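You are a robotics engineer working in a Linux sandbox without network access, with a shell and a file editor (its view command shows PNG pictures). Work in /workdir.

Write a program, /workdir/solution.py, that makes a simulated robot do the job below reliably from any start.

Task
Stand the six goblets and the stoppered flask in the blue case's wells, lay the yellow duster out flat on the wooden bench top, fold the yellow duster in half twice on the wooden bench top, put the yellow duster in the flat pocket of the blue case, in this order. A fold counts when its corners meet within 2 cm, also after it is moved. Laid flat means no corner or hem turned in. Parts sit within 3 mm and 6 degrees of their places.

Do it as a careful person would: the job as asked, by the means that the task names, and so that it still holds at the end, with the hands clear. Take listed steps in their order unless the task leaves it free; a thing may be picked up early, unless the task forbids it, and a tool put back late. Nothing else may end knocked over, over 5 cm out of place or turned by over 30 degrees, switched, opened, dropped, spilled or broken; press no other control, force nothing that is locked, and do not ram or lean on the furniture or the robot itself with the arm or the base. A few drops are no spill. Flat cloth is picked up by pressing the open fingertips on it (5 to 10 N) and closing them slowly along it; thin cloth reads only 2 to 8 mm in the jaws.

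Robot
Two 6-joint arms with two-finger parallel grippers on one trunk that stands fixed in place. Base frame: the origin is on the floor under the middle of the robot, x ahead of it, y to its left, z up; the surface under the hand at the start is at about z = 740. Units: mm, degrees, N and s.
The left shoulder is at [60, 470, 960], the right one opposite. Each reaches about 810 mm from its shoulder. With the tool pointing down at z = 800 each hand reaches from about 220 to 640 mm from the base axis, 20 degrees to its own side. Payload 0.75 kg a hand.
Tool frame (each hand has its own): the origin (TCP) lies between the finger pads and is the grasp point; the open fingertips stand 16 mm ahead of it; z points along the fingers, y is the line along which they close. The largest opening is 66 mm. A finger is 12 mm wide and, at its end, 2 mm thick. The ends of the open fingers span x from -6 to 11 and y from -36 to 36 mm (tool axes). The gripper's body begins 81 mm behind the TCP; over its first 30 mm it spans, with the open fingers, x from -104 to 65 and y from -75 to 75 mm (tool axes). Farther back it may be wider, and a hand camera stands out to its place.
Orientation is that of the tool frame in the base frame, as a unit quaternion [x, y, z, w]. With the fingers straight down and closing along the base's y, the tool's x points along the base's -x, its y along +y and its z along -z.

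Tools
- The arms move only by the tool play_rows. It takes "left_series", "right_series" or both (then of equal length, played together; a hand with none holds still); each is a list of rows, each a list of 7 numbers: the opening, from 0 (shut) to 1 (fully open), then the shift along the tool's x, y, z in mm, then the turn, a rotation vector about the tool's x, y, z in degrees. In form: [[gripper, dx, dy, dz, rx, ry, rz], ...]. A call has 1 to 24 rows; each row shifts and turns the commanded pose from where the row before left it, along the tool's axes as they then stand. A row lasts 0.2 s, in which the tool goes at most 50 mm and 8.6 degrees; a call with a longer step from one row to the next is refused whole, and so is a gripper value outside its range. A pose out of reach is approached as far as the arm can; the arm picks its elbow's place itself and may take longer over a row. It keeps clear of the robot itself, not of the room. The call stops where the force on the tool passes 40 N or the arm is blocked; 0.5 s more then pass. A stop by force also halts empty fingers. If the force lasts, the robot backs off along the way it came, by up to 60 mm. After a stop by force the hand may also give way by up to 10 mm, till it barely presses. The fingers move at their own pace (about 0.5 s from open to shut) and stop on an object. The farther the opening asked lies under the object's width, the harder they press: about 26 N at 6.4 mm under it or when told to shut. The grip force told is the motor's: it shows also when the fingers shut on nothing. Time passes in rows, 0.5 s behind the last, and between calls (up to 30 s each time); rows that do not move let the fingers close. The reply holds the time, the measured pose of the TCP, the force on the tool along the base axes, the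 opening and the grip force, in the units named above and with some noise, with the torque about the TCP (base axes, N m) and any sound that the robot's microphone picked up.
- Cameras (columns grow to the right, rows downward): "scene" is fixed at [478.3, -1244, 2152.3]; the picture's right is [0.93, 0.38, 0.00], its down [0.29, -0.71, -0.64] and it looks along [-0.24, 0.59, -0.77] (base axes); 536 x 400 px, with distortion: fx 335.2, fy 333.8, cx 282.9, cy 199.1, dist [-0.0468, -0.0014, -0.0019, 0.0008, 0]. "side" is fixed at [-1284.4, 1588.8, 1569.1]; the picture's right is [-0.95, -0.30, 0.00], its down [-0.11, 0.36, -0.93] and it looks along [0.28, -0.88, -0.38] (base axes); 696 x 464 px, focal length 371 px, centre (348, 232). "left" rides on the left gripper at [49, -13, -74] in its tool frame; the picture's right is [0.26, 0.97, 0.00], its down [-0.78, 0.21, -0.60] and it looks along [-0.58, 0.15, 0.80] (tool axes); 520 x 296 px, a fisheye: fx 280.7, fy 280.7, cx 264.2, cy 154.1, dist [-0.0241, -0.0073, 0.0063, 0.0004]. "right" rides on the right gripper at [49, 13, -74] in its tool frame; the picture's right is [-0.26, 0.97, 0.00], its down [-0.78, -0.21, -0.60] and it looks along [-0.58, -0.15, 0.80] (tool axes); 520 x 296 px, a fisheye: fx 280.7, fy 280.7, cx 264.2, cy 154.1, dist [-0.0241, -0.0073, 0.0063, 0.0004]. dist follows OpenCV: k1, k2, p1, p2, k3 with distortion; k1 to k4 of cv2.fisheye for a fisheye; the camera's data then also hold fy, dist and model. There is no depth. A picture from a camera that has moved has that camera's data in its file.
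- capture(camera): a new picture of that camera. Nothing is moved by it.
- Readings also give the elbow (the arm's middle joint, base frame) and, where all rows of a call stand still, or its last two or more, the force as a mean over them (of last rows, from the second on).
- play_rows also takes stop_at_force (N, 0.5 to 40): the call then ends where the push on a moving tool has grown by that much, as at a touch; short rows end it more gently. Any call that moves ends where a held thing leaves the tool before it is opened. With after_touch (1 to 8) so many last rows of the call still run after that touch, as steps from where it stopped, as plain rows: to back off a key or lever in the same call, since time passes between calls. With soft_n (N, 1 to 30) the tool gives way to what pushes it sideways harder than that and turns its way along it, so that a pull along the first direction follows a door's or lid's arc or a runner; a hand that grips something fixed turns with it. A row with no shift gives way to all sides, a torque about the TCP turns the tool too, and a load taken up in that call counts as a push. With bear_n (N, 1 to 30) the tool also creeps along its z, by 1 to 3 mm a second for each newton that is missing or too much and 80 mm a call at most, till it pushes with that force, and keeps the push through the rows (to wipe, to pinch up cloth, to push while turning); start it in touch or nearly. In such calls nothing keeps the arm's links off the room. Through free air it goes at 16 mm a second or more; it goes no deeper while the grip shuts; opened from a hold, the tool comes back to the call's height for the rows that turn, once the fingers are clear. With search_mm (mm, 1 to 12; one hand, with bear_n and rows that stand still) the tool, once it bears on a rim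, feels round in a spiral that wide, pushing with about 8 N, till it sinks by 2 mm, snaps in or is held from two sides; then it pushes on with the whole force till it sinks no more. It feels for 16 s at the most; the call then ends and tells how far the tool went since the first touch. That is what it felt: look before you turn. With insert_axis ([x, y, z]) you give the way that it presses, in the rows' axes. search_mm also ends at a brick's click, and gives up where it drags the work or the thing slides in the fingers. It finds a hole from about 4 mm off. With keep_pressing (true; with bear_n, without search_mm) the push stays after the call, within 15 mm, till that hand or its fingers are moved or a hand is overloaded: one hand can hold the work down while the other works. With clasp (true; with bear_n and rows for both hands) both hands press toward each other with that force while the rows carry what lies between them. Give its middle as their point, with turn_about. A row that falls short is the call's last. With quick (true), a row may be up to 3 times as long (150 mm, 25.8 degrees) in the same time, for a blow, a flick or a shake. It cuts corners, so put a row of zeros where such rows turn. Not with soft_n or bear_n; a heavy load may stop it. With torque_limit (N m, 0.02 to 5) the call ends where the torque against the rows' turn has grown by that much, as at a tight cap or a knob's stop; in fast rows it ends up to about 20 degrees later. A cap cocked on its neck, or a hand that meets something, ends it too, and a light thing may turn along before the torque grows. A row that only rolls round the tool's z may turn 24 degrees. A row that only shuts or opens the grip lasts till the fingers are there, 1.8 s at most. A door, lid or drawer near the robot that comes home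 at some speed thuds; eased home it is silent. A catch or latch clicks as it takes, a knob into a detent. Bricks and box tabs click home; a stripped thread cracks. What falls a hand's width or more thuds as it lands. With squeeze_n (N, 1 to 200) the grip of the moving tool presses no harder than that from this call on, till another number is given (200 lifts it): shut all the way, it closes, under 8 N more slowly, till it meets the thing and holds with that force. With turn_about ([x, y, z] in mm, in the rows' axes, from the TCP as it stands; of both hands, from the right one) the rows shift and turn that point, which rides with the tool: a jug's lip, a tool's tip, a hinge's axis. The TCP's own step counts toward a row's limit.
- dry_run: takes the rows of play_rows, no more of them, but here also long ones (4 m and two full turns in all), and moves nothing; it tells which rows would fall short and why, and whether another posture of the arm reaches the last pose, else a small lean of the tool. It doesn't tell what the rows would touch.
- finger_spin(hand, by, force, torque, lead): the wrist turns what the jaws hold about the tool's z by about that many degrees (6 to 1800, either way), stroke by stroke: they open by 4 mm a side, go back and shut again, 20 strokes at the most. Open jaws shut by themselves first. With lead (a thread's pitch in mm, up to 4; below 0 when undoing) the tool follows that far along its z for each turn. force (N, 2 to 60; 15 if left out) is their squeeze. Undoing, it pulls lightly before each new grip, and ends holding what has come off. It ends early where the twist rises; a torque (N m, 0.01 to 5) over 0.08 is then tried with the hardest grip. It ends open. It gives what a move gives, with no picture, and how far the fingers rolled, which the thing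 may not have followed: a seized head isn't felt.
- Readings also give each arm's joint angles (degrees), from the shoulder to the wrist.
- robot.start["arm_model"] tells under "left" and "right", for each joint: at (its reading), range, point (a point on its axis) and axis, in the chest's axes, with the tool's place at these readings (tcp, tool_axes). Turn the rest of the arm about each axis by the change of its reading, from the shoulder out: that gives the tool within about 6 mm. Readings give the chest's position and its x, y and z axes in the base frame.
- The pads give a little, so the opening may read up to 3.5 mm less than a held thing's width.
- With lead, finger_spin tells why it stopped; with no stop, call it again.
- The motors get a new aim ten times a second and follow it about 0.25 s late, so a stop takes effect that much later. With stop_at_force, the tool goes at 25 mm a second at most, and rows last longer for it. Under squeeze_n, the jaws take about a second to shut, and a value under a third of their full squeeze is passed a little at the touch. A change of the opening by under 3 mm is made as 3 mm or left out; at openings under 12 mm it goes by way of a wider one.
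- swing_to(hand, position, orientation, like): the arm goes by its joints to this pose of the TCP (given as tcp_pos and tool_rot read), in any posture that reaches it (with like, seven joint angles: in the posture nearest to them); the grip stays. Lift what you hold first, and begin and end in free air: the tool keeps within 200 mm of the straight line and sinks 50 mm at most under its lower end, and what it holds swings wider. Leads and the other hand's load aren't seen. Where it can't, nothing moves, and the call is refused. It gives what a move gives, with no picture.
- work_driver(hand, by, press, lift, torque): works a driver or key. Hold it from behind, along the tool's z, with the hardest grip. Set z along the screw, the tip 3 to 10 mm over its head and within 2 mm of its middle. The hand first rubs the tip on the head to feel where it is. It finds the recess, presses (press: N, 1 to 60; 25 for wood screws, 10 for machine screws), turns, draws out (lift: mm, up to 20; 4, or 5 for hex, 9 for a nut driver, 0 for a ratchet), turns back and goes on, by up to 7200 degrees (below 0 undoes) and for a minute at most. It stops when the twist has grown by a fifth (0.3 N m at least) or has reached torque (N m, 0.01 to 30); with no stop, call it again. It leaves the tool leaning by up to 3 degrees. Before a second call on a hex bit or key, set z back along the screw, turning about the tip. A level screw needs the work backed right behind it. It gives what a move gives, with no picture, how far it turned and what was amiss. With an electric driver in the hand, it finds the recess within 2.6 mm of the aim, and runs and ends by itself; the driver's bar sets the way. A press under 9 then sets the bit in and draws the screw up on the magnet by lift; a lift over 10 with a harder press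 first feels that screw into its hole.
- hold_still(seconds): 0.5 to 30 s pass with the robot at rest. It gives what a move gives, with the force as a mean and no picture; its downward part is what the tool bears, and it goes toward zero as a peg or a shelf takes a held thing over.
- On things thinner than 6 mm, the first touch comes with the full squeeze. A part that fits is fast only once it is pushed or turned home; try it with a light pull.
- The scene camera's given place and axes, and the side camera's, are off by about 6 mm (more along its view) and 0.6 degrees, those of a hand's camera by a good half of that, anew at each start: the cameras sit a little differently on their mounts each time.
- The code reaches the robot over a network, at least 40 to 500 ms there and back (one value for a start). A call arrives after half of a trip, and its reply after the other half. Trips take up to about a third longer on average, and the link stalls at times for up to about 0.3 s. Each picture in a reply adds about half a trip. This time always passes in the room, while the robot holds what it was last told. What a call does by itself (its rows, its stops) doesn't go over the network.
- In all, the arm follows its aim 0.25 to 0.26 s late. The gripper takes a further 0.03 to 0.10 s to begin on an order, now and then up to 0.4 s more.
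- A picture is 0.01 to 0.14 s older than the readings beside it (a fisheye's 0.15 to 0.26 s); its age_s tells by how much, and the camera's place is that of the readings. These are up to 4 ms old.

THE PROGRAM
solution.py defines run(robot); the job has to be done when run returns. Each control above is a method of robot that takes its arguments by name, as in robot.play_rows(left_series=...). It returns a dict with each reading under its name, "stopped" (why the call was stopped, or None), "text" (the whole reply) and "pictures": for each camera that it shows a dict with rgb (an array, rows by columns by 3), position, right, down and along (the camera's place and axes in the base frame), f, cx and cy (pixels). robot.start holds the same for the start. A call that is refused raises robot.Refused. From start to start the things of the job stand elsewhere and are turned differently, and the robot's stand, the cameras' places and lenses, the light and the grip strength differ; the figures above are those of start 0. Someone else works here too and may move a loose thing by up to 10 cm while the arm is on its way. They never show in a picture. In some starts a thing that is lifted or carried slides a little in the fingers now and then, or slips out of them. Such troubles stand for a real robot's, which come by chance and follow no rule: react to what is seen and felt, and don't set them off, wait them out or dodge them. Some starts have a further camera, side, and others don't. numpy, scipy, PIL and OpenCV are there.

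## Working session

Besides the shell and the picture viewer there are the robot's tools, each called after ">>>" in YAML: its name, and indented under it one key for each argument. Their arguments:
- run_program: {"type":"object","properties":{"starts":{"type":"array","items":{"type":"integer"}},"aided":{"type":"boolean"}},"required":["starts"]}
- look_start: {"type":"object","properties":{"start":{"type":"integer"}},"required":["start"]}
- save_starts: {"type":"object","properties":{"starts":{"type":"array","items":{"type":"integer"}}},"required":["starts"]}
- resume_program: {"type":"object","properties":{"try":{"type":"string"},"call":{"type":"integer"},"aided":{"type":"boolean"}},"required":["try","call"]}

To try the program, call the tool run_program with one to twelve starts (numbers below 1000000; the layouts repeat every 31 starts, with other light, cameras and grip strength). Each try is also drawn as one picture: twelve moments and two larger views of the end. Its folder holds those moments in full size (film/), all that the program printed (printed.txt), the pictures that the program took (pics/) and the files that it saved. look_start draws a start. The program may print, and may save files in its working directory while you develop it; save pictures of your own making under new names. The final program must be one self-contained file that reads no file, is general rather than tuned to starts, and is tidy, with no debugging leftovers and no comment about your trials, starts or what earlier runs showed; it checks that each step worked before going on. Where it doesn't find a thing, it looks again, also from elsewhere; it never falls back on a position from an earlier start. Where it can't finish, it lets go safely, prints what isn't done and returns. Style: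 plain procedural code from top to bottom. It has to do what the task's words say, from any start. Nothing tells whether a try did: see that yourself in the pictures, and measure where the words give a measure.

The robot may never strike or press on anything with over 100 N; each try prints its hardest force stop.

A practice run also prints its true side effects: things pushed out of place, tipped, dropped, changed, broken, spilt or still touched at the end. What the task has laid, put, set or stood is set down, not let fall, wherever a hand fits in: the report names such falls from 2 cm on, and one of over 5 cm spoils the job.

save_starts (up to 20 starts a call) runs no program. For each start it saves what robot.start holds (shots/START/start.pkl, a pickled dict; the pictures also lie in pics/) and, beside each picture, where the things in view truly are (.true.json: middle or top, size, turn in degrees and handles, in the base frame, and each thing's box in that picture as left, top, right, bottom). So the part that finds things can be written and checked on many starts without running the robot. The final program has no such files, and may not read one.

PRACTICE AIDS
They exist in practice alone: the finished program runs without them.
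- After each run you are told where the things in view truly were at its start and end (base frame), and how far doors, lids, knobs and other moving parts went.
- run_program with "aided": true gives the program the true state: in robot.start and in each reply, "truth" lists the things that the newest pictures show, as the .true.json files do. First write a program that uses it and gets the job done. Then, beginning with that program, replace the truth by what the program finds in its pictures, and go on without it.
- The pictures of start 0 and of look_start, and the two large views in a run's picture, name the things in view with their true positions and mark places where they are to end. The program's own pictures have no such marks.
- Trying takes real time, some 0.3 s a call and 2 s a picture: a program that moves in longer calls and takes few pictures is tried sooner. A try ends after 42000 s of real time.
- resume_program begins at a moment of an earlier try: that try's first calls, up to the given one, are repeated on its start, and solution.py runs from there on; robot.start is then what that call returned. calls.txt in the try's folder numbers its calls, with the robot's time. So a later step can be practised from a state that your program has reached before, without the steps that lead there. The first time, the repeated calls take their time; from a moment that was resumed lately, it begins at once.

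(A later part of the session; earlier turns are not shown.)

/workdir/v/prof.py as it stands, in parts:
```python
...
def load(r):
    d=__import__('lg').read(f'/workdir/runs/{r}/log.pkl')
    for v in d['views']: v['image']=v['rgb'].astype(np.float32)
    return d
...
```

```bash
cd /workdir && grep -v "#DEV" src/g_set_see.py
```

```text
# ---------------------------------------------------------------- seeing the goblets, the flask and its stopper

# Each thing's outline from foot to top: height, radius, and 1 where the band from there on is brass.
SHAPES = dict(
    goblet=np.array([(0, 0, 1), (0, 14.9, 1), (3.5, 14.9, 1), (6.5, 7.5, 1), (10, 4.2, 1), (14, 3.8, 1), (20, 5, 1),
                     (23, 4.2, 1), (27, 7.5, 0), (29.5, 12, 0), (35, 15.2, 0), (45, 16.4, 0), (60, 16.9, 1), (60, 0, 1)]),
    flask=np.array([(0, 0, 0), (0, 22.5, 0), (20, 24.3, 0), (40, 25.4, 0), (50, 24.5, 0), (58, 22, 0), (65, 18, 0),
                    (72, 13, 0), (78, 10.3, 0), (90, 9.6, 0), (102, 10, 1), (104, 12.3, 1), (107, 12.3, 1), (107, 0, 1)]),
    stopper=np.array([(0, 0, 1), (0, 5.3, 1), (3, 6.6, 1), (12, 6.7, 1), (12, 11, 1), (23, 11, 1), (26.5, 4.2, 1),
                      (28.5, 5.3, 1), (31.5, 5.8, 1), (35, 4.3, 1), (39.7, 0, 1)]))
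HEIGHT = {kind: shape[-1, 0] for kind, shape in SHAPES.items()}
RADIUS = {kind: shape[:, 1].max() for kind, shape in SHAPES.items()}
BRASS_AT = dict(goblet=8, flask=104, stopper=19) # the height of the middle of a thing's brass
END_FOR_END = pose(35 * UP, turn(1, 180))        # the stopper turned over about its collar
WELL_FLOOR = 768.0
BLOCK = (115, -243)              # the stopper's wooden block, in the board's frame


def brassiness(view):
    """1 where a pixel shows brass or a glint on it, else 0; nan where the fingers may be."""
    if "brass" not in view:
        r, g, b = np.moveaxis(cv2.GaussianBlur(view["image"], (0, 0), 0.6) + 6, -1, 0)
        golden = np.clip((np.log(g / b) - 0.5 * np.log(r / g) - 0.31) / 0.25, 0, 1) * np.clip((r - 62) / 25, 0, 1)
        _, labels, sizes, _ = cv2.connectedComponentsWithStats(np.uint8((b > 160) & (b > 0.87 * np.maximum(r, g))))
        paper = grown((sizes[labels, 4] > 900) & (labels > 0), 1)
        glint = np.clip((g - 172) / 20, 0, 1) * np.clip((1.16 - r / g) / 0.04, 0, 1) * ~paper
        view["brass"] = np.where(finger_shadow(view), np.nan, np.maximum(golden, glint) * (r > 0.95 * g)).astype(np.float32)
    return view["brass"]


def foreground(view):
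    """As brassiness, but also 1 for a goblet's bowl: warm against felt and velvet, and dark against wood."""
    if "warm" not in view:
        r, g, b = np.moveaxis(cv2.GaussianBlur(view["image"], (0, 0), 0.6) + 6, -1, 0)
        board = np.zeros(r.shape, np.uint8)
        paint(board, view, carry(WORLD["board"], box_shell((-160, -288, BOARD), (160, 102, BOARD + 1), 30)))
        view["warm"] = (r > g) & (b < 1.02 * g) & ((r < 1.8 * g) | (b < 0.75 * g)) & ((board > 0) | (r < 120))
    return np.maximum(brassiness(view), view["warm"])


def paint(mask, view, points):
    """Mark what a convex body covers in a picture."""
    pixels = np.clip(project(view, points), -2000, 2000)
    cv2.fillConvexPoly(mask, cv2.convexHull(np.rint(pixels).astype(np.int32)), 1)


def finger_shadow(view):
    mask = np.zeros(view["rgb"].shape[:2], np.uint8)
    if view["width"] < FULL - 3:
        points = finger_points(view["width"])
        for side in (points[:, 1] > 0, points[:, 1] < 0):
            paint(mask, view, carry(view["T"] @ inverse(mount(view["hand"])), points[side]))
    return grown(mask, 3) | ARM[view["hand"]]["fingers"]


def thing_shadow(view, things):
    """The pixels that these things cover."""
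    mask = np.zeros(view["rgb"].shape[:2], np.uint8)
    ring = np.array([toward(a) for a in range(0, 360, 20)])
    for thing in things:
        rings = [carry(thing["T"], h * UP + (r + 1.5) * ring) for h, r, _ in SHAPES[thing["kind"]]]
        for lower, upper in zip(rings, rings[1:]):
            paint(mask, view, np.vstack([lower, upper]))
    return grown(mask, 2)


def thing_edges(kind, eye):
    """A thing's outline and mouth as seen from `eye` (its own frame): points, tangents, normals, brass or not."""
    h, r, brass = SHAPES[kind].T
    dh, dr, off, side = np.diff(h), np.diff(r), np.hypot(eye[0], eye[1]) + 1e-6, np.arctan2(eye[1], eye[0])
    found = []
    for i in range(len(dh)):
        steps = int(np.hypot(dh[i], dr[i]) / 2 + 1)
        for t in (np.arange(steps) + 0.5) / steps if dh[i] > 0 else ():
            hi, ri = h[i] + t * dh[i], r[i] + t * dr[i]
            cosine = (ri + dr[i] / dh[i] * (eye[2] - hi)) / off
            if abs(cosine) < 1:
                found += [(hi, ri, s * np.arccos(cosine), dr[i], 0, dh[i], brass[i]) for s in (-1, 1)]
        if i and dh[i - 1] * dr[i] < dr[i - 1] * dh[i]:
            angles = np.linspace(0, 2 * np.pi, int(np.pi * r[i]), endpoint=False)
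            below, above = (dh[k] * (off * np.cos(angles) - r[i]) > dr[k] * (eye[2] - h[i]) for k in (i - 1, i))
            edge = (below != above) | (above & (brass[i] > brass[i - 1]))
            found += [(h[i], r[i], a, 0, 1, 0, brass[i] if up else brass[i - 1]) for a, up in zip(angles[edge], above[edge])]
    hi, ri, angle, outward, round_, upward, golden = np.array(found).T
    normals = np.stack([np.cos(angle + side), np.sin(angle + side), 0 * angle], 1)
    points = ri[:, None] * normals + hi[:, None] * UP
    tangents = unit(outward[:, None] * normals + round_[:, None] * np.cross(UP, normals) + upward[:, None] * UP)
    reach = np.r_[-np.arange(1, 45, 1.5), np.arange(1, 45, 1.5)]
    ray = (points + 0.7 * normals)[:, None] + reach[:, None] * unit(eye - points)[:, None]
    hit = np.hypot(ray[..., 0], ray[..., 1]) < np.interp(ray[..., 2], h, r, left=-1, right=-1)
    alike = brass[np.clip(np.searchsorted(h, ray[..., 2]) - 1, 0, None)] == golden[:, None]
    first_behind = np.argmax(hit & (reach < 0), axis=1)
    rows = np.arange(len(points))
    seen = ~np.any(hit & (reach > 0), axis=1) & ~(hit & alike)[rows, first_behind]
    return points[seen], tangents[seen], normals[seen], golden[seen] > 0


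def sunken(points, eye):
    """Which points in a well are hidden by its edge."""
    p, e = (carry(inverse(WORLD["case"]), v) for v in (points, eye))
    top = p + (e - p) * ((INSERT - p[:, 2]) / (e[2] - p[:, 2]))[:, None]
    outside = (np.linalg.norm(top[:, None, :2] - WELLS[:, :2], axis=-1) - WELLS[:, 2]).min(1)
    return (p[:, 2] < INSERT + 1) & (p[:, 0] > 30) & (np.abs(p[:, 1]) < 96) & (outside > -1.5)


def edges_in_view(view, kind, T):
    """A thing's edge points (its own frame), their pixels, their normals in the picture, and which are brass."""
    camera = inverse(T) @ view["T"]
    edges = thing_edges(kind, camera[:3, 3])
    hidden = sunken(carry(T, edges[0]), view["T"][:3, 3])
    points, tangents, normals, golden = (column[~hidden] for column in edges)
    return (points, *edge_normals(view, camera, points, tangents, normals), golden)


def pixels_a_mm(view, point):
    return view["f"] / length(view["T"][:3, 3] - point)


def find_thing_edges(view, kind, T, reach):
    """Look for a thing's edges within `reach` mm: points, where they show, normals, weights; how many should show."""
    points, at, n, golden = edges_in_view(view, kind, T)
    brass = brassiness(view)
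    use = ~np.isnan(sample(brass, at + 2 * n, np.nan) + sample(brass, at - 2 * n, np.nan))
    points, at, n, golden = points[use], at[use], n[use], golden[use]
    if not len(points):
        return points, at, n, np.zeros(0), 0
    reach = np.ceil(max(reach * pixels_a_mm(view, middle_of(kind, T)), 2))
    offsets = np.arange(-reach - 2, reach + 2.1, 0.5)
    colours = profiles(view["image"], at, n, offsets)
    gold = np.nan_to_num(profiles(brass, at, n, offsets), nan=0.5)
    slope, true_slope = (2 * np.linalg.norm(gaussian_filter1d(c, 1.3, axis=1, order=1), axis=-1)[:, 4:-4]
                         for c in (colours, colours ** 2))
    inner, outer = colours[:, :-8].max(-1), colours[:, 8:].max(-1)
    likely = np.where(golden[:, None], np.maximum(gold[:, :-8], gold[:, 2:-6]) - gold[:, 8:] - 0.3,
                      np.clip((outer - inner) / 30, 0, 0.7) * (inner < 125) * (gold[:, :-8] < 0.5))
    if kind == "stopper":
        bluer_outside = colours[:, 8:, 2] - colours[:, :-8, 2]
        likely = np.maximum(likely, np.clip((bluer_outside - 30) / 60, 0, 0.7) * (colours[:, 8:, 0] > 150))
    shift, merit = best_steps(true_slope, np.sqrt(slope) * np.maximum(likely, 0), offsets[4:-4])
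    good = merit > 0.5
    return points[good], (at + shift[:, None] * n)[good], n[good], np.where(golden, 1.0, 0.3)[good], np.where(golden, 1.0, 0.3).sum()


def middle_of(kind, T):
    return carry(T, HEIGHT[kind] / 2 * UP)


def skin(kind):
    """Points on a thing, in its own frame."""
    ring = np.array([toward(a) for a in range(0, 360, 30)])
    return np.vstack([h * UP + r * ring for h, r, _ in SHAPES[kind][1::2]])


def fit_thing(views, kind, guess, spread, reach=4.0):
    """Fit a thing's pose to its edges, within `spread` (mm, degrees) of a guess; with the share of edges that fit."""
    centre = pose(HEIGHT[kind] / 2 * UP)
    prior, M, share = np.diag(np.asarray(spread, float) ** -2), guess @ centre, 0.0
    for within in [mm for mm in (reach, reach / 2) if mm > 1.6] + [1.5, 1.0]:
        edges = [(view, *find_thing_edges(view, kind, M @ inverse(centre), within)) for view in views]
        expected = sum(edge[-1] for edge in edges)
        edges = [(view, points - centre[:3, 3], *rest) for view, points, *rest in edges if len(points)]
        if expected < 12 or not edges:
            return guess, 0.0

        def misses(pose_):
            return np.concatenate([((found - project(view, carry(pose_, points))) * n).sum(1) / pixels_a_mm(view, M[:3, 3])
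                                   for view, points, found, n, _, _ in edges])

        weights = np.concatenate([edge[4] for edge in edges])
        pixel = np.concatenate([np.full(len(points), 1 / pixels_a_mm(view, M[:3, 3])) for view, points, *_ in edges])
        J = np.stack([(misses(M) - misses(nudged(M, 0.01 * e))) / 0.01 for e in np.eye(6)], 1)
        scale = np.maximum(0.25 + 0.3 * pixel, within / 3.5)
        for _ in range(6):
            miss = misses(M)
            w = weights / (1 + (miss / scale) ** 2) / (2 * scale) ** 2
            M = nudged(M, np.linalg.solve(J.T @ (w[:, None] * J) + prior, J.T @ (w * miss) + prior @ gap(guess @ centre, M)))
        share = float(weights[np.abs(misses(M)) < 0.4 + 0.6 * pixel].sum() / expected)
    return M @ inverse(centre), share


def support(spot):
    """The height of what lies under a spot."""
    x, y, _ = carry(inverse(WORLD["case"]), [spot[0], spot[1], 0])
    if abs(x) < 155 and abs(y) < 100:
        return POCKET if x < 30 else INSERT
    x, y, _ = carry(inverse(WORLD["board"]), [spot[0], spot[1], 0])
    return BOARD if abs(x) < 166 and -294 < y < 108 else BENCH


def supports(spot):
    """The heights of what may lie under a spot that is known within a few millimetres."""
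    return {support(spot + 7 * toward(angle)) for angle in range(0, 360, 90)}


def standing(spot, level):
    return pose([spot[0], spot[1], level])


UPRIGHT = (5, 5, 0.3, 0.3, 0.3, 0.3)


def brass_spots(views, level, radius):
    """The places on a level where all pictures show a patch of brass that wide, with their scores, the best first."""
    grid = carry(WORLD["board"], level_grid(-215, 290, -430, 150, level, 2.0))
    seen = np.array([sample(brassiness(view), project(view, grid), np.nan) for view in views])
    total, count = np.nansum(seen, axis=0), np.float32((~np.isnan(seen)).sum(0))
    inner, outer = (cv2.filter2D(total, -1, kernel) / (cv2.filter2D(count, -1, kernel) + 0.3 * kernel.sum())
                    for kernel in (np.float32(disk(int(r / 2))) for r in (radius, 1.7 * radius)))
    score, spots = inner - outer, []
    while score.max() > 0.12 and len(spots) < 14:
        spots.append((score.max(), grid[np.unravel_index(score.argmax(), score.shape)]))
        score[np.linalg.norm(grid - spots[-1][1], axis=-1) < 22] = 0
    return spots


def leave_out(views, things):
    """From now on, pay no heed to the pixels of these things in the pictures."""
    for view in views:
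        view["brass"] = np.where(thing_shadow(view, things), np.nan, brassiness(view)).astype(np.float32)


def resting_poses(kind, spot):
    """The ways a thing can lie, or the stopper stand, with its brass about a spot."""
    level = support(spot)
    if length((spot - carry(WORLD["board"], [*BLOCK, 0]))[:2]) < 20:
        return [standing(carry(WORLD["board"], [*BLOCK, 0]), level + 2)] * (kind == "stopper")
    rests = dict(goblet=[(88, 15.2)], stopper=[(66, 12), (90, 11), (117, 11)])[kind]
    poses = [pose([spot[0], spot[1], level + height], turn(2, yaw) @ turn(1, tilt)) @ pose(-BRASS_AT[kind] * UP)
             for tilt, height in rests for yaw in range(0, 360, 15)]
    return poses + [standing(spot, level)] * (kind == "stopper")


def match_thing(views, kind, T, shifts):
    """How well a thing's outline suits the pictures at the best of these shifts, and its pose there."""
    total, count = np.zeros(len(shifts)), np.zeros(len(shifts))
    for view in views:
        _, at, n, golden = edges_in_view(view, kind, T)
        middle = middle_of(kind, T)
        moved = at + (project(view, middle + shifts) - project(view, middle))[:, None]
        step = max(1.4 * pixels_a_mm(view, middle), 1.5) * n
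        for shown, use in ((brassiness(view), golden), (foreground(view), slice(None))):
            contrast = sample(shown, (moved - step)[:, use], np.nan) - sample(shown, (moved + step)[:, use], np.nan)
            total += np.nansum(contrast, axis=1)
            count += (~np.isnan(contrast)).sum(1)
    score = total / (count + 20)
    return score.max(), shifted(T, shifts[score.argmax()])


def best_matches(views, kind, poses, shifts, count):
    """So many of the poses that match best, with their scores; for a lying stopper, also the best one end for end."""
    matches = sorted((match_thing(views, kind, T, shifts) for T in poses), key=lambda match: -match[0])[:count]
    if kind == "stopper" and matches[0][1][2, 2] < 0.9:
        matches.append(match_thing(views, kind, matches[0][1] @ END_FOR_END, shifts / 3))
    return matches


def find_standing(views):
    """The goblets and the flask that stand outside the wells."""
    things = []
    for kind, level, radius in (("goblet", BOARD + 56, 16), ("flask", BOARD + 103, 12)):
        for _, spot in brass_spots(views, level, radius):
            T, share = max((fit_thing(views, kind, standing(spot, under), UPRIGHT, 7.0) for under in supports(spot)),
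                           key=lambda fit: fit[1])
            if share > 0.33 and all(length((T - other["T"])[:2, 3]) > 25 for other in things):
                things.append(dict(kind=kind, T=T, share=share))
        leave_out(views, things)
    return things


LOOSE = (5, 5, 1.5, 6, 6, 10)


def fit_resting(views, kind, spot, reach=12.0):
    """The pose of a stopper, or of a goblet on its side, about a spot; with the share of its edges that fit."""
    shifts, best = level_grid(-reach, reach + 1, -reach, reach + 1, 0, 1.5).reshape(-1, 3), (None, 0.0)
    for score, T in best_matches(views, kind, resting_poses(kind, spot), shifts, 5 if kind == "goblet" else 1):
        T = shifted(T, (support(middle_of(kind, T)) - support(spot)) * UP)
        T, share = fit_thing(views, kind, T, UPRIGHT if T[2, 2] > 0.9 else LOOSE)
        best = max(best, (T, (share + score) / 2), key=lambda fit: fit[1])
    return best


def stray_spots(views):
    """Where brass shows at any height at which a fallen thing may lie, the likeliest first."""
    found = sorted((entry for level in range(752, 801, 12) for entry in brass_spots(views, level, 10)), key=lambda entry: -entry[0])
    spots = []
    for _, spot in found:
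        if spot[0] > 235 and -4 < spot[2] - support(spot) < 45 and all(length((spot - other)[:2]) > 30 for other in spots):
            spots.append(spot)
    return spots


def rests_plausibly(kind, T):
    """Whether a thing at T is neither sunk into what lies under it, but for a well's depth, nor afloat."""
    gaps = [point[2] - min(supports(point)) + 7 * (support(point) == INSERT) for point in carry(T, skin(kind))[::2]]
    return -5 < min(gaps) < 17


def fit_stray(views, kind, spot):
    """The pose of a thing that rests in any way with its brass about a spot; with how well it suits the pictures."""
    shifts, fits = np.array(list(product(range(-9, 10, 3), repeat=3))), [(None, 0.0)]
    poses = [pose(spot, turn(2, yaw) @ turn(1, tilt)) @ pose(-BRASS_AT[kind] * UP)
             for yaw, tilt in [(0, 0), (0, 180), *product(range(0, 360, 15), (55, 72, 90, 112))]]
    for _, T in best_matches(views, kind, poses, shifts, 10):
        T, share = fit_thing(views, kind, T, (5, 5, 5, 8, 8, 10))
        if rests_plausibly(kind, T):
            fits.append((T, (share + np.mean([match_thing([view], kind, T, shifts / 6)[0] for view in views])) / 2))
    T, merit = max(fits, key=lambda fit: fit[1])
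    return T, merit


def in_vain(kind, T):
    """How often a close look has found nothing where this thing is thought to be."""
    return sum(length(middle_of(kind, T) - miss) < 15 for miss in WORLD["misses"])


def find_strays(views, kind):
    """Poses in which a missing thing may lie, the likeliest first."""
    fits = [fit_stray(views, kind, spot) for spot in stray_spots(views)[:8]]
    fits = [(T, merit - 0.1 * in_vain(kind, T)) for T, merit in fits if T is not None]
    return [T for T, merit in sorted(fits, key=lambda fit: -fit[1]) if merit > 0.17]


def find_resting(views, missing):
    """The likeliest of what lies about for the missing kinds; less likely where a close look found nothing."""
    things = []
    for _, spot in brass_spots(views, BOARD + 8, 10)[:7]:
        share, kind, T = max(((fit[1], kind, fit[0]) for kind in set(missing) for fit in [fit_resting(views, kind, spot)]),
                             key=lambda entry: entry[0])
        if share > 0.4:
            things.append(dict(kind=kind, T=T, share=share - 0.15 * in_vain(kind, T)))
            leave_out(views, things[-1:])
    things.sort(key=lambda thing: -thing["share"])
    return [thing for kind in set(missing) for thing in [t for t in things if t["kind"] == kind][:missing.count(kind)]]


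PLACES = [("goblet", well) for well in GOBLET_WELLS] + [("flask", FLASK_WELL)]
PLUGGED = pose(95 * UP)          # the stopper's pose in the flask's frame


def well_pose(well):
    return pose(carry(WORLD["case"], [*well, WELL_FLOOR]))


def found_at(views, kind, place, T):
    """The thing that stands in a place with the pose T, or on its edge; `home` tells whether it sits right."""
    (low, low_share), (high, high_share) = (fit_thing(views, kind, shifted(T, height * UP), (2, 2, 0.8, 5, 5, 1), 5.0)
                                            for height in (0, 10))
    off = gap(low @ pose(HEIGHT[kind] / 2 * UP), T @ pose(HEIGHT[kind] / 2 * UP))
    felt = place in WORLD["seated"]
    home = low_share > high_share - 0.1 * felt and (felt or length(off[:2]) < 2.5 and length(off[3:5]) < 5)
    if max(low_share, high_share) < (0.3 if felt else 0.45 if place == "mouth" else 0.38):
        return []
    return [dict(kind=kind, T=T if home else low if low_share > high_share else high, share=1.0, place=place, home=home)]


def found_in_mouth(views, flask):
    """As found_at, for the stopper in close pictures, which also show whether it is cocked, high or upside down."""
    for view in views:
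        seen, share = fit_thing([view], "flask", flask, (3, 3, 3, 0.5, 0.5, 0.5), 6.0)
        if share > 0.3:
            view["T"] = flask @ inverse(seen) @ view["T"]
    leave_out(views, [dict(kind="flask", T=shifted(flask, -3 * UP))])
    guesses = [pose(height * UP) for height in (0, 3, 6)]
    guesses += [pose(lean / 4 * UP - lean / 12 * toward(side), spin(lean * toward(side + 90)))
                for lean in (11, 24) for side in range(0, 360, 45)]
    fits = [fit_thing(views, "stopper", flask @ PLUGGED @ guess @ way_up, (2, 2, 2, 6, 6, 1), 3.0)
            for guess in guesses for way_up in (np.eye(4), END_FOR_END)]
    T, share = max(fits, key=lambda fit: fit[1] + 0.03 * fit[0][2, 2])
    off = middle_of("stopper", T) - middle_of("stopper", flask @ PLUGGED)
    slack = 1 + 0.25 * WORLD["seated"].count("mouth")
    home = off[2] < 1.6 * slack and length(off[:2]) < 1.8 * slack and T[2, 2] > np.cos(np.radians(4.5 * slack))
    return [dict(kind="stopper", T=T, share=1.0, place="mouth", home=home, examined=True)] * (share > 0.3)


def missing_from(things):
    kinds = [thing["kind"] for thing in things]
    return ["goblet"] * (6 - kinds.count("goblet")) + [kind for kind in ("flask", "stopper") if kind not in kinds]


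def find_set(views):
    """All things of the set that these pictures show."""
    things = [thing for kind, well in PLACES for thing in found_at(views, kind, well, well_pose(well))]
    for flask in [thing for thing in things if thing["kind"] == "flask"]:
        things += found_at(views, "stopper", "mouth", flask["T"] @ PLUGGED)
    leave_out(views, things)
    things += find_standing(views)
    small = [kind for kind in missing_from(things) if kind != "flask"]
    return things + (find_resting(views, small) if small else [])
```

```bash
cd /workdir && python3 - <<'E'
import pickle
for s in (69,76,78):
    d=pickle.load(open(f'runs/094_start{s}/log.pkl','rb'))
    t=[c[4] for c in d['calls'] if c[4]][-1]
    print(s,[(x['name'][-7:],x['centre'],x.get('tilt')) for x in t if 'centre' in x and x['name'] in('small goblet','engraved flask','flask stopper') and x['centre'][1]<-170])
E
sed -n '/PLUG/,$p' runs/094_start69/log.txt | cut -c1-130 | head -40
```

```text
69 [(' goblet', [313.0, -265.0, 782.0], 180)]
76 [('stopper', [647.0, -220.0, 751.0], 90)]
78 [(' goblet', [549.0, -238.0, 782.0], 180), ('d flask', [593.0, -193.0, 786.0], 77), ('stopper', [574.0, -347.0, 771.0], 0)]
[295 614s] PLUG [0.3 0.3 0.1] 0.79 [0.79, 0.68] 5 [([562.0, -68.0, 883.0], 1)]
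[296 616s] MARK set8 call 296
[296 616s] plan -inf None
[296 616s] plan -inf None
[296 616s] plan -inf None
[296 616s] plan -inf None
[296 616s] plan -inf None
[296 616s] plan -inf None
[296 616s] plan -inf None
[296 616s] plan -inf None
[296 616s] plan -inf None
[296 616s] plan -inf None
[296 616s] travel at 890 sag 0 rows 1 15 2
[299 651s] case 96 fits 74 moved [-2.6 -0.8 -0.3] camera [ 1.   0.3 -0.5 -0.  -0.1 -0. ]
[299 651s] travel at 891 sag 0 rows 1 8 2
[302 655s] case 97 fits 147 moved [-2.6 -1.  -0.3] camera [ 0.2  0.8 -0.1 -0.   0.  -0. ]
[302 655s] travel at 909 sag 0 rows 1 8 2
[305 659s] case 98 fits 99 moved [-2.8 -1.2 -0.2] camera [ 0.6  1.1 -0.7  0.   0.1 -0.1]
[305 659s]   stray goblet [ 292. -248.  770.] (array([ 270., -268.,  763.]), 89, -132) 0.16
[305 659s] travel at 910 sag 0 rows 1 11 2
[307 664s] case 99 fits 104 moved [-2.1 -0.9 -0.3] camera [-0.1 -0.   0.3  0.   0.  -0. ]
[309 667s] case 100 fits 139 moved [-2.1 -0.9 -0.3] camera [ 0.2 -0.2  0.2  0.  -0.  -0. ]
[311 670s] case 101 fits 161 moved [-2.2 -1.  -0.3] camera [ 0.4  0.4  0.1  0.  -0.1 -0.1]
[313 673s] case 102 fits 68 moved [-2.3 -1.  -0.3] camera [ 0.4 -0.  -0.2 -0.  -0.1  0. ]
[315 676s] case 103 fits 72 moved [-2.3 -1.  -0.3] camera [-0.  -0.  -0.1 -0.  -0.   0. ]
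[317 679s] case 104 fits 191 moved [-2.5 -0.9 -0.3] camera [ 0.6 -0.1 -0.4 -0.   0.   0.1]
[319 683s] case 105 fits 169 moved [-2.5 -1.  -0.3] camera [ 0.3  0.2 -0.1  0.1  0.  -0. ]
[321 685s] case 106 fits 265 moved [-2.7 -1.2 -0.3] camera [ 0.6  0.8 -0.3  0.1  0.   0. ]
[323 689s] case 107 fits 104 moved [-2.7 -1.1 -0.3] camera [ 0.2 -0.2  0.  -0.1 -0.  -0.1]
[325 692s] case 108 fits 39 moved [-2.8 -1.1 -0.3] camera [ 0.2 -0.   0.1 -0.  -0.1 -0. ]
[325 692s]   place (118, 72) 0.61/0.49 [ 0.7  0.3 -0.9 -1.6  0.7 -0. ] 0.7,2
[325 692s]   place (60, 72) 0.58/0.52 [ 0.2  0.2 -0.7 -1.5  0.9 -0. ] 0.3,2
[325 692s]   place (60, 24) 0.50/0.45 [-0.3 -0.3 -0.2 -1.1  1.7  0. ] 0.4,2
[325 692s]   place (118, -72) 0.61/0.49 [ 0.5  0.3 -1.1 -0.4  1.   0. ] 0.6,1
[325 692s]   place (60, -24) 0.47/0.47 [ 0.   0.  -0.6 -1.1  1.  -0. ] 0.0,1
[325 692s]   place (60, -72) 0.03/0.03 False 1.6,2
[325 692s]   place (118, 0) 0.62/0.48 [ 1.1  0.4  0.5 -0.3  0.6  0. ] 1.1,1
[325 692s]   place mouth 0.76/0.30 [ 1.9  0.9 -0.   0.2  1.3 -0. ] 2.1,1
[325 692s]   goblet [ 311. -265.  808.] [ 309.5 -263.   751.9] 0.21
[325 692s]   flask [ 309. -231.  855.] [ 311.9 -231.9  752. ] 0.16
```

```bash
cd /workdir && grep -v "#DEV" src/h_set.py
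```

```text
# ---------------------------------------------------------------- moving the goblets, the flask and its stopper

# For each kind: heights at which it is held, the point of the fingers that holds it, the opening before and after.
HOLDS = dict(goblet=((47, 52), (3, 0, 0), 54, 42), flask=((104,), (3, 0, 2), 50, 38), stopper=((20.5,), (4, 0, 11), 42, 32))
RODS = dict(goblet=[(0, 60, 17)], flask=[(0, 66, 25.5), (66, 107, 12.5)], stopper=[(0, 24, 11), (24, 39, 6)])
# A thing's way down to its place: aside, above, lean. The low edge of its foot enters a well first and finds the wall.
STRAIGHT = [(0, height, 0) for height in (26, 20, 15, 11, 8, 5, 2, 0, -2)]
WAYS_IN = dict(
    goblet=[(4.5, 30, 16), (4.5, 23, 16), (4.5, 17, 16), (4.5, 13, 16), (4.5, 10.5, 16), (3, 9.5, 16), (1, 8.5, 16),
            (-1, 7, 16), (-1.5, 5, 13), (-1, 3, 9), (-0.5, 1.5, 5), (0, -0.5, 2), (0, -2, 0)],
    flask=[(4, 30, 9), (4, 23, 9), (4, 17, 9), (4, 13, 9), (4, 10.5, 9), (2.5, 9.5, 9), (1, 9, 9),
           (-0.5, 8, 8), (-1.5, 6.5, 6), (-1, 4.5, 3), (-0.5, 2, 1), (0, 0, 0), (0, -2, 0)],
    stopper=STRAIGHT)
ANY_TURN = range(-180, 180, 12)


def rods_of(things):
    return [(carry(thing["T"], a * UP), carry(thing["T"], b * UP), radius)
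            for thing in things for a, b, radius in RODS[thing["kind"]]]


def rods_about(things, but=None):
    """What stands in the way: the stopper's block and these things."""
    block = carry(WORLD["board"], [*BLOCK, BOARD])
    return [(block, block + 14 * UP, 19)] + rods_of([thing for thing in things if thing is not but])


def is_upright(T):
    return T[2, 2] > 0.9


def on_end(T):
    return abs(T[2, 2]) > 0.9


def tidied(T):
    """The same pose of a thing; if it lies, with its y axis level."""
    return T if is_upright(T) else pose(T[:3, 3], turn(2, heading(T[:3, 2])) @ turn(1, np.degrees(np.arccos(T[2, 2]))))


def lies_in_case(thing):
    return not is_upright(thing["T"]) and any(support(point) > BOARD for point in carry(thing["T"], skin(thing["kind"])))


def opening_for(thing):
    """How wide the fingers open to take a thing."""
    return HOLDS[thing["kind"]][2] - 9 * (not is_upright(thing["T"]))


def room_for(points, rods):
    return min(rod_distance(points, *rod).min() for rod in rods)


def grips_on(thing):
    """Ways to hold a thing: poses of the tool in its frame."""
    heights, pad = HOLDS[thing["kind"]][:2]
    angles = [(0, tilt) for tilt in range(0, 51, 5)]
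    if not is_upright(thing["T"]):
        heights, pad = (84,) if thing["kind"] == "flask" else heights, np.maximum(pad, (0, 0, 6))
        angles = [(yaw, tilt) for yaw in (0, 180) for tilt in range(-130, 131, 5)
                  if (thing["T"][:3, :3] @ aimed(yaw, tilt))[2, 2] < -0.6]
    return [pose(height * UP - aimed(*both) @ pad, aimed(*both)) for height in heights for both in angles]


def backed_off(T):
    """The pose from which the hand looks at what it is about to take at T."""
    return shifted(T, 22 * UP - 38 * T[:3, 2])


def ease(T):
    """From 0 down: how much the right arm is cramped, stretched or twisted at T."""
    if not reachable("right", T):
        return -np.inf
    q = true_joints("right", T, USUAL)
    wrist = T[:3, 3] - LINKS[5, 2] * T[:3, 2] - shoulder("right")
    limits = max(250 - length(wrist[:2]), 0) / 15 + max(44 - q[2], 0) / 2 + max(30 - q[4], 0) / 4
    return -limits - abs(q[3]) / 60 - abs(q[5]) / 60


def best_turn(T, grip, turns, width, rods):
    """For a thing at T that may be turned on the spot: the merit of the best pose of the tool, and that pose."""
    best = (-np.inf, None)
    for angle in turns:
        at = nudged(T, np.r_[0, 0, 0, angle * (T[:3, 2] if on_end(T) else UP)]) @ grip
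        poses = backed_off(at), shifted(at, 35 * UP), shifted(at, 5 * toward(bearing("right", at[:3, 3])) - 4 * UP)
        if ease(at) + 12 > best[0] and all(reachable("right", P) for P in poses):
            room = clearance("right", at, width, rods)
            if room > 2 and min(clearance("right", P, width, rods) for P in poses[:2]) > 3:
                tried = sum(length(gap(at, P)) < 25 for P in WORLD["in vain"])
                best = max(best, (min(room, 12) + ease(at) - 6 * tried, at), key=lambda entry: entry[0])
    return best


def plan_transfer(candidates, goal, things):
    """Which of these things to bring to the goal, and how: (thing, grip, tool's pose to take it, its pose at the goal)."""
    best, placings = (-np.inf, None), {}
    for thing in candidates:
        before, after, rods = opening_for(thing), HOLDS[thing["kind"]][3], rods_about(things, thing)
        fallen = rods_about([other for other in things if not is_upright(other["T"])], thing)
        placed = carry(goal, skin(thing["kind"]))
        if room_for(placed[-24:], rods) < 0 or room_for(placed, fallen) < 3:
            continue
        for grip in grips_on(thing):
            if grip.tobytes() not in placings:
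                placings[grip.tobytes()] = best_turn(goal, grip, ANY_TURN, after, rods)
            merit, leave = placings[grip.tobytes()]
            merit -= 5 * (1 + grip[2, 2]) + length((thing["T"] - goal)[:2, 3]) / 200 + 20 * (thing["share"] < 0.5)
            if merit + 12 > best[0]:
                more, at = best_turn(thing["T"], grip, ANY_TURN if on_end(thing["T"]) else [0], before, rods)
                if merit + more > best[0]:
                    best = (merit + more, (thing, grip, at, leave @ inverse(grip)))
    return best[1]


def free_places(kind, things):
    """Poses on free felt for a thing that needs another grip: standing, then lying level on either side."""
    spots = carry(WORLD["board"], level_grid(-90, 100, -260, -160, BOARD, 30.0).reshape(-1, 3))
    rods = rods_about(things)
    spots = sorted(spots, key=lambda spot: -min(room_for(spot[None] + 10 * UP, rods), 90) + 0.1 * abs(spot[0] - 450))[:3]
    lying = [pose(spot + RADIUS[kind] * UP, turn(1, 90) @ turn(2, roll)) @ pose(-HEIGHT[kind] / 2 * UP)
             for spot in spots for roll in (0, 180)]
    return [pose(spot) for spot in spots] + lying


def next_job(things):
    """The next transfer, with the place that it fills, if any, and the other things; None if there is none."""
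    home = {thing["place"]: thing["T"] for thing in things if thing.get("home")}
    goals = [(kind, well, well_pose(well)) for kind, well in PLACES if well not in home]
    if FLASK_WELL in home and "mouth" not in home:
        goals.append(("stopper", "mouth", pose(carry(home[FLASK_WELL], PLUGGED[:3, 3]))))
    for kind, place, goal in goals:
        loose = [dict(thing, T=tidied(thing["T"])) for thing in things if thing["kind"] == kind and not thing.get("home")]
        scene = loose + [thing for thing in things if thing["kind"] != kind or thing.get("home")]
        lying = [thing for thing in loose if not is_upright(thing["T"])]
        urgent, asides = [thing for thing in lying if lies_in_case(thing)], free_places(kind, things)
        for candidates, T, filled in ([(urgent, goal, place)] + [(urgent, T, None) for T in asides]
                                      + [(loose, goal, place)] + [(lying, T, None) for T in asides]):
            plan = plan_transfer(candidates, T, scene) if candidates else None
            if plan:
                return (*plan, filled, [thing for thing in scene if thing is not plan[0]])
    return None


def travel(T, rods, load=None):
    """Bring the right hand to T: up, across and down, as low as it and its load stay clear, if possible even should
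    the load slide down in the fingers."""
    anchor("right")
    start, width = tool("right"), max(ARM["right"]["width"], ARM["right"]["grip"])
    goal = true_joints("right", T, USUAL)

    def room(q, sag=0):
        P = true_tool("right", q)
        points = carry(P, np.vstack([FINGERTIP] + ([] if load is None else [load, load + sag * UP])))
        return min(clearance("right", P, width, rods), case_distance(points).min(), points[:, 2].min() - BENCH,
                   room_for(points, rods))

    if goal is None:
        raise Trouble("a pose of the right hand is out of its reach")
    first_room, last_room = (min(room(q) - 2, 1) for q in (ARM["right"]["q"], goal))
    heights = min(start[2, 3], T[2, 3]) + np.array([0, 20, 35, 50, 65, 80, 100, 125, 150, 180, 220])
    for sag, height in product((0,) if load is None else (20, 0), heights):
        first, last = (raised("right", P, height - P[2, 3]) if height > P[2, 3] else P for P in (start, T))
        up = joint_path("right", line(start, first, 16))
        down = joint_path("right", [T] + line(T, last, 16), goal)
        if up is None or down is None:
            continue
        across = joint_path("right", line(first, last, 26), up[-1])
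        if across is None or np.abs(across[-1] - down[-1]).max() > 1:
            across = joint_line("right", down[-1], up[-1])
        if (all(room(q, sag) > 7 for q in up[-1:] + across)
                and all(room(q) > least for path, least in ((up[1:], first_room), (down[2:], last_room)) for q in path)):
            return follow({"right": up * (first is not start) + across + down[-2::-1] * (last is not T)}, rest=1)
    raise Trouble("the right hand finds no clear way")


# Where to look: the frame and the spot in it, the camera's heading and its distance.
SET_VIEWS = [("case", 120, 30, 20, 350), ("case", 90, 30, 55, 340), ("board", -30, -290, 30, 370), ("board", 0, -180, -25, 370)]
MORE_VIEWS = [("board", 170, -330, 0, 330), ("board", -120, -340, -30, 330), ("board", -140, -170, 60, 330),
              ("case", -70, 20, 60, 330), ("case", -50, -10, 10, 330), ("board", 170, -130, 25, 300)]
FROM_ABOVE, FROM_THE_SIDE = range(-15, 45, 5), range(30, 50, 5)


def viewpoint(spot, yaw, distance, tilts=FROM_ABOVE):
    """A pose from which the right camera shows a spot, at the first of these tilts that the arm takes with ease."""
    poses = [viewing_pose("right", spot, yaw, tilt, distance) for tilt in tilts]
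    return next((T for T in poses if ease(T) > -4), poses[-1])


def close_views(spot, nearest, tilts):
    """Pictures of a spot from near by and from three sides."""
    views = []
    ARM["right"]["grip"] = FULL
    for yaw in bearing("right", spot) + np.array([-50, 0, 50]):
        poses = (viewpoint(spot, yaw, distance, tilts) for distance in range(nearest, 300, 20))
        at = next((P for P in poses if ease(P) > -6 and clearance("right", P, FULL) > 18), None)
        if at is not None:
            travel(at, WORLD["rods"])
            play({"right": still_rows("right", 1)})
            views.append(snap("right"))
            follow_case(views[-1], 0.3)
    return views


def examine(kind, T, things):
    """Look closely for a thing that may lie at T; returns it in a list if it is there."""
    views = close_views(middle_of(kind, T), 190, FROM_ABOVE)
    leave_out(views, things)
    found, merit = fit_stray(views, kind, carry(T, BRASS_AT[kind] * UP)) if views else (None, 0)
    if merit > 0.3:
        return [dict(kind=kind, T=found, share=1.0, examined=True)]
    WORLD["misses"].append(middle_of(kind, T))
    return []


def check_stopper(things):
    """If the stopper may be in the flask, look closely from the side at how it sits; returns the things anew."""
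    flask = next((thing["T"] for thing in things if thing.get("place") == FLASK_WELL), None)
    others = [thing for thing in things if thing.get("place") != "mouth"]
    if flask is None or "stopper" not in missing_from(others) and "mouth" not in WORLD["seated"]:
        return things
    if WORLD.get("plugged") and len(others) < len(things):
        return others + WORLD["plugged"]
    WORLD["rods"] += rods_of([dict(kind="stopper", T=flask @ PLUGGED)])
    found = found_in_mouth(close_views(carry(flask, 105 * UP), 150, FROM_THE_SIDE), flask)
    WORLD["plugged"] = [thing for thing in found if thing["home"]]
    return [thing for thing in others if thing["kind"] != "stopper" or not found] + found


def survey_set(spots=SET_VIEWS, sought=("goblet",)):
    """Look over case and board, and closely wherever a missing thing of the sought kinds may lie; returns all found."""
    views = []
    for frame, x, y, yaw, distance in spots:
        T = viewpoint(carry(WORLD[frame], [x, y, RIM]), yaw, distance)
        ARM["right"]["grip"] = FULL
        if views:
            go("right", T, rest=2)
        else:
            travel(T, WORLD.get("rods") or rods_about([]))
        views.append(snap("right"))
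        if len(views) == 1:
            refind_case(views[0])
        else:
            follow_case(views[-1], 0.3)
    things = find_set(views)
    WORLD["rods"] = rods_about(things)
    things = check_stopper(things)
    for kind in set(sought) & set(missing_from(things)):
        for T in find_strays(views, kind)[:3]:
            if kind in missing_from(things) and room_for(middle_of(kind, T)[None], WORLD["rods"]) > 0:
                things = things + examine(kind, T, things)
                WORLD["rods"] = rods_about(things)
    return things


def look_closely(thing, at, others):
    """Look at a thing from just before the pose `at`; returns its pose, or None if it is not there."""
    kind = thing["kind"]
    ARM["right"]["grip"] = opening_for(thing)
    travel(backed_off(at), rods_about(others + [thing]))
    play({"right": still_rows("right", 1)})
    if thing.get("place") == "mouth":
        return thing["T"]
    view = snap("right")
    eye = view["T"][:3, 3]
    leave_out([view], [other for other in others if length(other["T"][:3, 3] - eye) < length(thing["T"][:3, 3] - eye)])
    T, share = fit_thing([view], kind, thing["T"], (5, 5, 1, 0.5, 0.5, 0.5) if is_upright(thing["T"]) else LOOSE, 6.0)
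    if kind == "stopper" and "place" not in thing or not is_upright(thing["T"]):
        anew = fit_resting([view], kind, carry(thing["T"], BRASS_AT[kind] * UP), 7.0)
        T, share = anew if anew[1] > share + (0.2 if thing.get("examined") else 0.08) else (T, share + 0.08)
    if "place" in thing:
        T, share = max((T, share), fit_thing([view], kind, thing["T"], (4, 4, 3, 8, 8, 1), 6.0), key=lambda fit: fit[1])
    return tidied(T) if share > 0.4 else None


def take(kind, T, at, planned):
    """Close the fingers at `at` on the thing at T; returns the pose of the tool in its frame, or None."""
    why = move("right", at, speed=12, rest=1)
    if length(gap(tool("right"), at)[:3]) > 1.5 and not why:
        why = move("right", at, rest=1)
    if why or length(gap(tool("right"), at)[:3]) > 5:
        return None
    held = inverse(tool("right")) @ T
    held[1, 3] -= carry(held, HOLDS[kind][0][0] * UP)[1]
    set_grip("right", 0)
    grip = inverse(held)
    return pose([0, 0, 0], turn(2, heading(planned[:2, 1]) - heading(grip[:2, 1]))) @ grip if holding() else None


def holding():
    return ARM["right"]["width"] > 12


def see_held(load, others):
    """Look at the held thing and note how it lies in the fingers now; returns the picture, or None if it does not show."""
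    view, kind = snap("right"), load["kind"]
    hand = view["T"] @ inverse(mount("right"))
    held = hand @ inverse(load["grip"])

    def fit(guess, spread):
        T, share = fit_thing([view], kind, guess, spread, 5.0)
        return T, share * min(len(edges_in_view(view, kind, T)[0]) / len(edges_in_view(view, kind, held)[0]), 1)

    T, share = fit(held, (2, 2, 3, 4, 4, 1))
    if share < 0.52:
        guesses = [hand @ pose(np.add(HOLDS[kind][1], (x, 0, z)), turn(1, angle) @ load["grip"][:3, :3].T) @ pose(-HOLDS[kind][0][0] * UP)
                   for angle, x, z in product(range(-63, 64, 9), range(-8, 9, 4), range(-16, 29, 4))]
        guesses.sort(key=lambda guess: -find_thing_edges(view, kind, guess, 2.0)[3].sum())
        slid = max((fit(guess, (3, 3, 3, 5, 5, 1)) for guess in guesses[:14]), key=lambda found: found[1])
        T, share = slid if slid[1] > max(share + 0.18, 0.5) else (T if share > 0.33 else held, share)
    load["grip"] = inverse(T) @ hand
    leave_out([view], [dict(kind=kind, T=T)])
    view["hidden"] = thing_shadow(view, others + [dict(kind=kind, T=T)]) | finger_shadow(view)
    return view if share > 0.17 else None


def way_down(goal, grip, way, side):
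    """The tool's poses that lead a held thing to its goal, leaning toward `side` on the way."""
    return [pose(goal[:3, 3] - aside * toward(side) + height * UP, spin(lean * toward(side + 90)) @ goal[:3, :3]) @ grip
            for aside, height, lean in way]


def best_side(kind, goal, grip, way, rods):
    """The side toward which a thing leans best; if all is equal, toward the camera."""
    def merit(side):
        poses = way_down(goal, grip, way, side)[:8:3]
        room = min(min(clearance("right", P, HOLDS[kind][3] - 8, rods), room_for(carry(P @ inverse(grip), skin(kind)), rods))
                   for P in poses)
        return min(room, 10) + min(ease(P) for P in poses) + 2 * toward(side) @ (goal @ grip)[:3, 0]
    return max(range(0, 360, 15), key=merit)


def goal_in_view(view, goal, others):
    """Where a goal in a well or in the flask's mouth lies for the arm, as a picture from above it shows."""
    if goal[2, 3] > RIM:
        flask = next(other["T"] for other in others if other["kind"] == "flask")
        T, share = fit_thing([view], "flask", flask, (2, 2, 1, 0.5, 0.5, 0.5), 4.0)
        return carry(T, PLUGGED[:3, 3]) if share > 0.3 else goal[:3, 3]
    modelled, case = view["T"], WORLD["case"]
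    follow_case(view, 1.0)
    goal[:] = WORLD["case"] @ inverse(case) @ goal
    return carry(modelled @ inverse(view["T"]), goal[:3, 3])


def press_down(T):
    """Press the right hand down toward T, harder step by step, and keep it from wandering aside meanwhile."""
    arm = ARM["right"]
    aim = joints_for("right", arm["command"], arm["q"])
    for _ in range(10):
        here, places, axes = chain("right", arm["q"])
        above = tool("right")[2, 3] - T[2, 3]
        level = true_joints("right", shifted(T, above * UP), arm["q"])
        if arm["force"][2] > (18 if above < -3 else 27) or length(arm["force"]) > 33 or level is None:
            break
        levers = np.cross(axes, here[:3, 3] - places)[:, 2] / 1000
        aim = aim + 0.7 * (level - arm["q"]) - 3.5 * np.degrees(levers / STIFFNESS)
        rows = rows_between(arm["command"], chain("right", aim)[0], arm["grip"])
        arm["command"] = chain("right", aim)[0]
        if play({"right": rows + still_rows("right", 2)}):
            return
    arm["command"], pressing = chain("right", arm["q"])[0], arm["command"]
    play({"right": rows_between(pressing, arm["command"], arm["grip"])})


def bring_over(load, goal, way, rods):
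    """Carry the held thing to a little above where its way down begins; returns the side toward which it leans."""
    side = best_side(load["kind"], goal, load["grip"], way, rods)
    first = way_down(goal, load["grip"], way, side)[0]
    travel(raised("right", first, 22), rods, carry(inverse(load["grip"]), skin(load["kind"])))
    return side


def lower_by_touch():
    """Lower the right hand till what it holds bears on something, and let go."""
    anchor("right")
    height = support(tip_of("right")) + 10 - tip_of("right")[2]
    move("right", raised("right", tool("right"), height), speed=8, stop_at_force=12)
    set_grip("right", 46)


def put_down(load, goal, place, others):
    """Bring the held thing to its goal and let go of it there; it stays in the hand if it will not go down."""
    kind, rods = load["kind"], rods_about(others)
    way, offsets = WAYS_IN[kind] if place else STRAIGHT, [(0, 0, 0), (0, 0, 0), (-1.5, 0, 0)]
    side = bring_over(load, goal, way, rods)
    for _ in range(9):
        if not holding() or not offsets:
            return
        grip, view = load["grip"], see_held(load, others)
        if view is None:
            return
        spot = goal_in_view(view, goal, others) if place else goal[:3, 3]
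        poses = way_down(pose(spot + turn(2, side) @ offsets[0], goal[:3, :3]), load["grip"], way, side)
        if length(gap(grip, load["grip"])[3:]) > 8 or joint_path("right", poses) is None:
            _, leave = best_turn(goal, load["grip"], ANY_TURN, HOLDS[kind][3], rods)
            if leave is None:
                return
            goal = leave @ inverse(load["grip"])
            side = bring_over(load, goal, way, rods)
            continue
        if length(gap(tool("right"), poses[0])[:3]) > 12:
            move("right", poses[0], speed=12, rest=1)
            continue
        why = trace("right", poses, rest=1)
        above = (tool("right") @ inverse(load["grip"]))[2, 3] - spot[2]
        if above < (8 if place == "mouth" else 2.5 if place else 5) and not why:
            if place == "mouth":
                press_down(shifted(poses[-1], 2 * UP))
            WORLD["seated"] += [place] * holding()
            WORLD["rods"] = rods + rods_of([dict(kind=kind, T=goal)])
            load.clear()
            set_grip("right", HOLDS[kind][3])
            return
        if why:
            move("right", raised("right", tool("right"), 12))
            anchor("right")
        move("right", poses[0], speed=8, rest=1)
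        offsets = offsets[1:] if above < 15 else []


def press_home(T, goal):
    """Straighten the held stopper where it sits at T in the flask, press it home and let go. A pull might lift the flask."""
    axis = np.cross(T[:3, 2], UP)
    R = spin(np.degrees(np.arcsin(length(axis))) * unit(axis)) @ T[:3, :3]
    straight, home = (pose([*goal[:2, 3], height], R) @ inverse(T) @ tool("right") for height in (T[2, 3], goal[2, 3]))
    if reachable("right", straight) and not move("right", straight, speed=5, rest=1):
        press_down(home)
    WORLD["seated"].append("mouth")
    set_grip("right", HOLDS["stopper"][3])


def set_aside(load, others):
    """Put a held thing that did not go into its place down on free felt, standing or else lying."""
    for spot in free_places(load["kind"], others):
        _, leave = best_turn(spot, load["grip"], ANY_TURN, HOLDS[load["kind"]][3], rods_about(others))
        if leave is not None:
            put_down(load, leave @ inverse(load["grip"]), None, others)
            if load and holding():
                lower_by_touch()
            return load.clear()


def back_off():
    """Draw the right hand out from what it has put down or missed."""
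    T = tool("right")
    move("right", backed_off(T) if reachable("right", backed_off(T)) else raised("right", T, 50), speed=14)


def transfer(thing, planned, at, goal, place, others):
    """Take a thing and put it down at its goal. Returns the things anew if it lay otherwise than planned."""
    kind, load = thing["kind"], {}
    if not (is_upright(thing["T"]) or thing.get("examined")) and (kind != "goblet" or lies_in_case(thing)):
        return others + examine(kind, thing["T"], others)
    WORLD["in vain"].append(at)
    T = look_closely(thing, at, others)
    if T is None:
        WORLD["misses"].append(middle_of(kind, thing["T"]))
        return None
    if T[:3, 2] @ thing["T"][:3, 2] < 0.97:
        return others + [dict(thing, T=T, share=1.0)]
    grip = take(kind, T, shifted(at, T[:3, 3] - thing["T"][:3, 3]) if on_end(T) else T @ planned, planned)
    if grip is not None and thing.get("place") == "mouth":
        press_home(T, goal)
    elif grip is not None:
        WORLD["seated"] = [filled for filled in WORLD["seated"] if filled not in (place, thing.get("place"))]
        load.update(kind=kind, grip=grip)
        try:
            put_down(load, goal, place, others)
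        except Trouble as trouble:
            print("The %s did not go into its place: %s." % (kind, trouble))
        if load and holding():
            WORLD["in vain"].append(goal @ planned)
            set_aside(load, others)
        if load and holding():
            raise Trouble("the %s in the right hand cannot be put down" % kind)
    if grip is None or load:
        set_grip("right", opening_for(thing))
    back_off()
    return None


def roll_free(thing, others):
    """Roll a fallen goblet that no grip suits away from what it lies against, with the shut fingertips at its stem."""
    T, rods, ways = tidied(thing["T"]), rods_about(others), []
    for side, yaw, tilt in product((1, -1), (0, 180), (-10, 0, 10)):
        R = aimed(heading(T[:3, 2]) + yaw, tilt)
        first, last = (pose(carry(T, [-2, side * y, 17]) - R @ FINGERTIP, R) for y in (-8, 20))
        bowl = carry(T, [[0, side * y, height] for y in (28, 45) for height in (0, 60)])
        room = min(min(clearance("right", P, 0, rods) for P in (first, last)), 4)
        ways.append((ease(first) + ease(last) + room + min(case_distance(bowl).min(), room_for(bowl, rods)), room, first, last))
    merit, room, first, last = max(ways, key=lambda way: way[0])
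    if merit > -5 and room > -2:
        set_grip("right", 0)
        travel(shifted(first, 40 * UP), rods_about(others + [thing]))
        for P in (first, last, shifted(last, 50 * UP)):
            move("right", P, speed=6, rest=1)


def free_fallen(things):
    """Roll free a fallen goblet, if there is one."""
    for thing in things:
        others = [other for other in things if other is not thing]
        if thing["kind"] == "goblet" and not on_end(thing["T"]):
            for found in [thing] if thing.get("examined") else examine("goblet", thing["T"], others):
                return roll_free(found, others)


def stand_set():
    """Stand the goblets and the flask in their wells and the stopper in the flask."""
    things, searches = survey_set(), 0
    for _ in range(40):
        if sum(bool(thing.get("home")) for thing in things) == len(PLACES) + 1:
            return
        if WORLD["seated"].count("mouth") > 4 or any(thing.get("place") == "mouth" and thing["T"][2, 2] < 0 for thing in things):
            raise Trouble("the stopper is jammed in the flask")
        job = next_job(things)
        searches += job is None
        if searches > 6:
            break
        try:
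            if job is None:
                free_fallen(things)
                things = survey_set(SET_VIEWS + MORE_VIEWS[::(-1) ** searches], tuple(SHAPES))
            else:
                things = transfer(*job) or survey_set()
        except Trouble as trouble:
            if ARM["right"]["grip"] == 0 and holding():
                raise
            things = survey_set()
    raise Trouble("not all of the goblets, the flask and its stopper could be found and reached")
```

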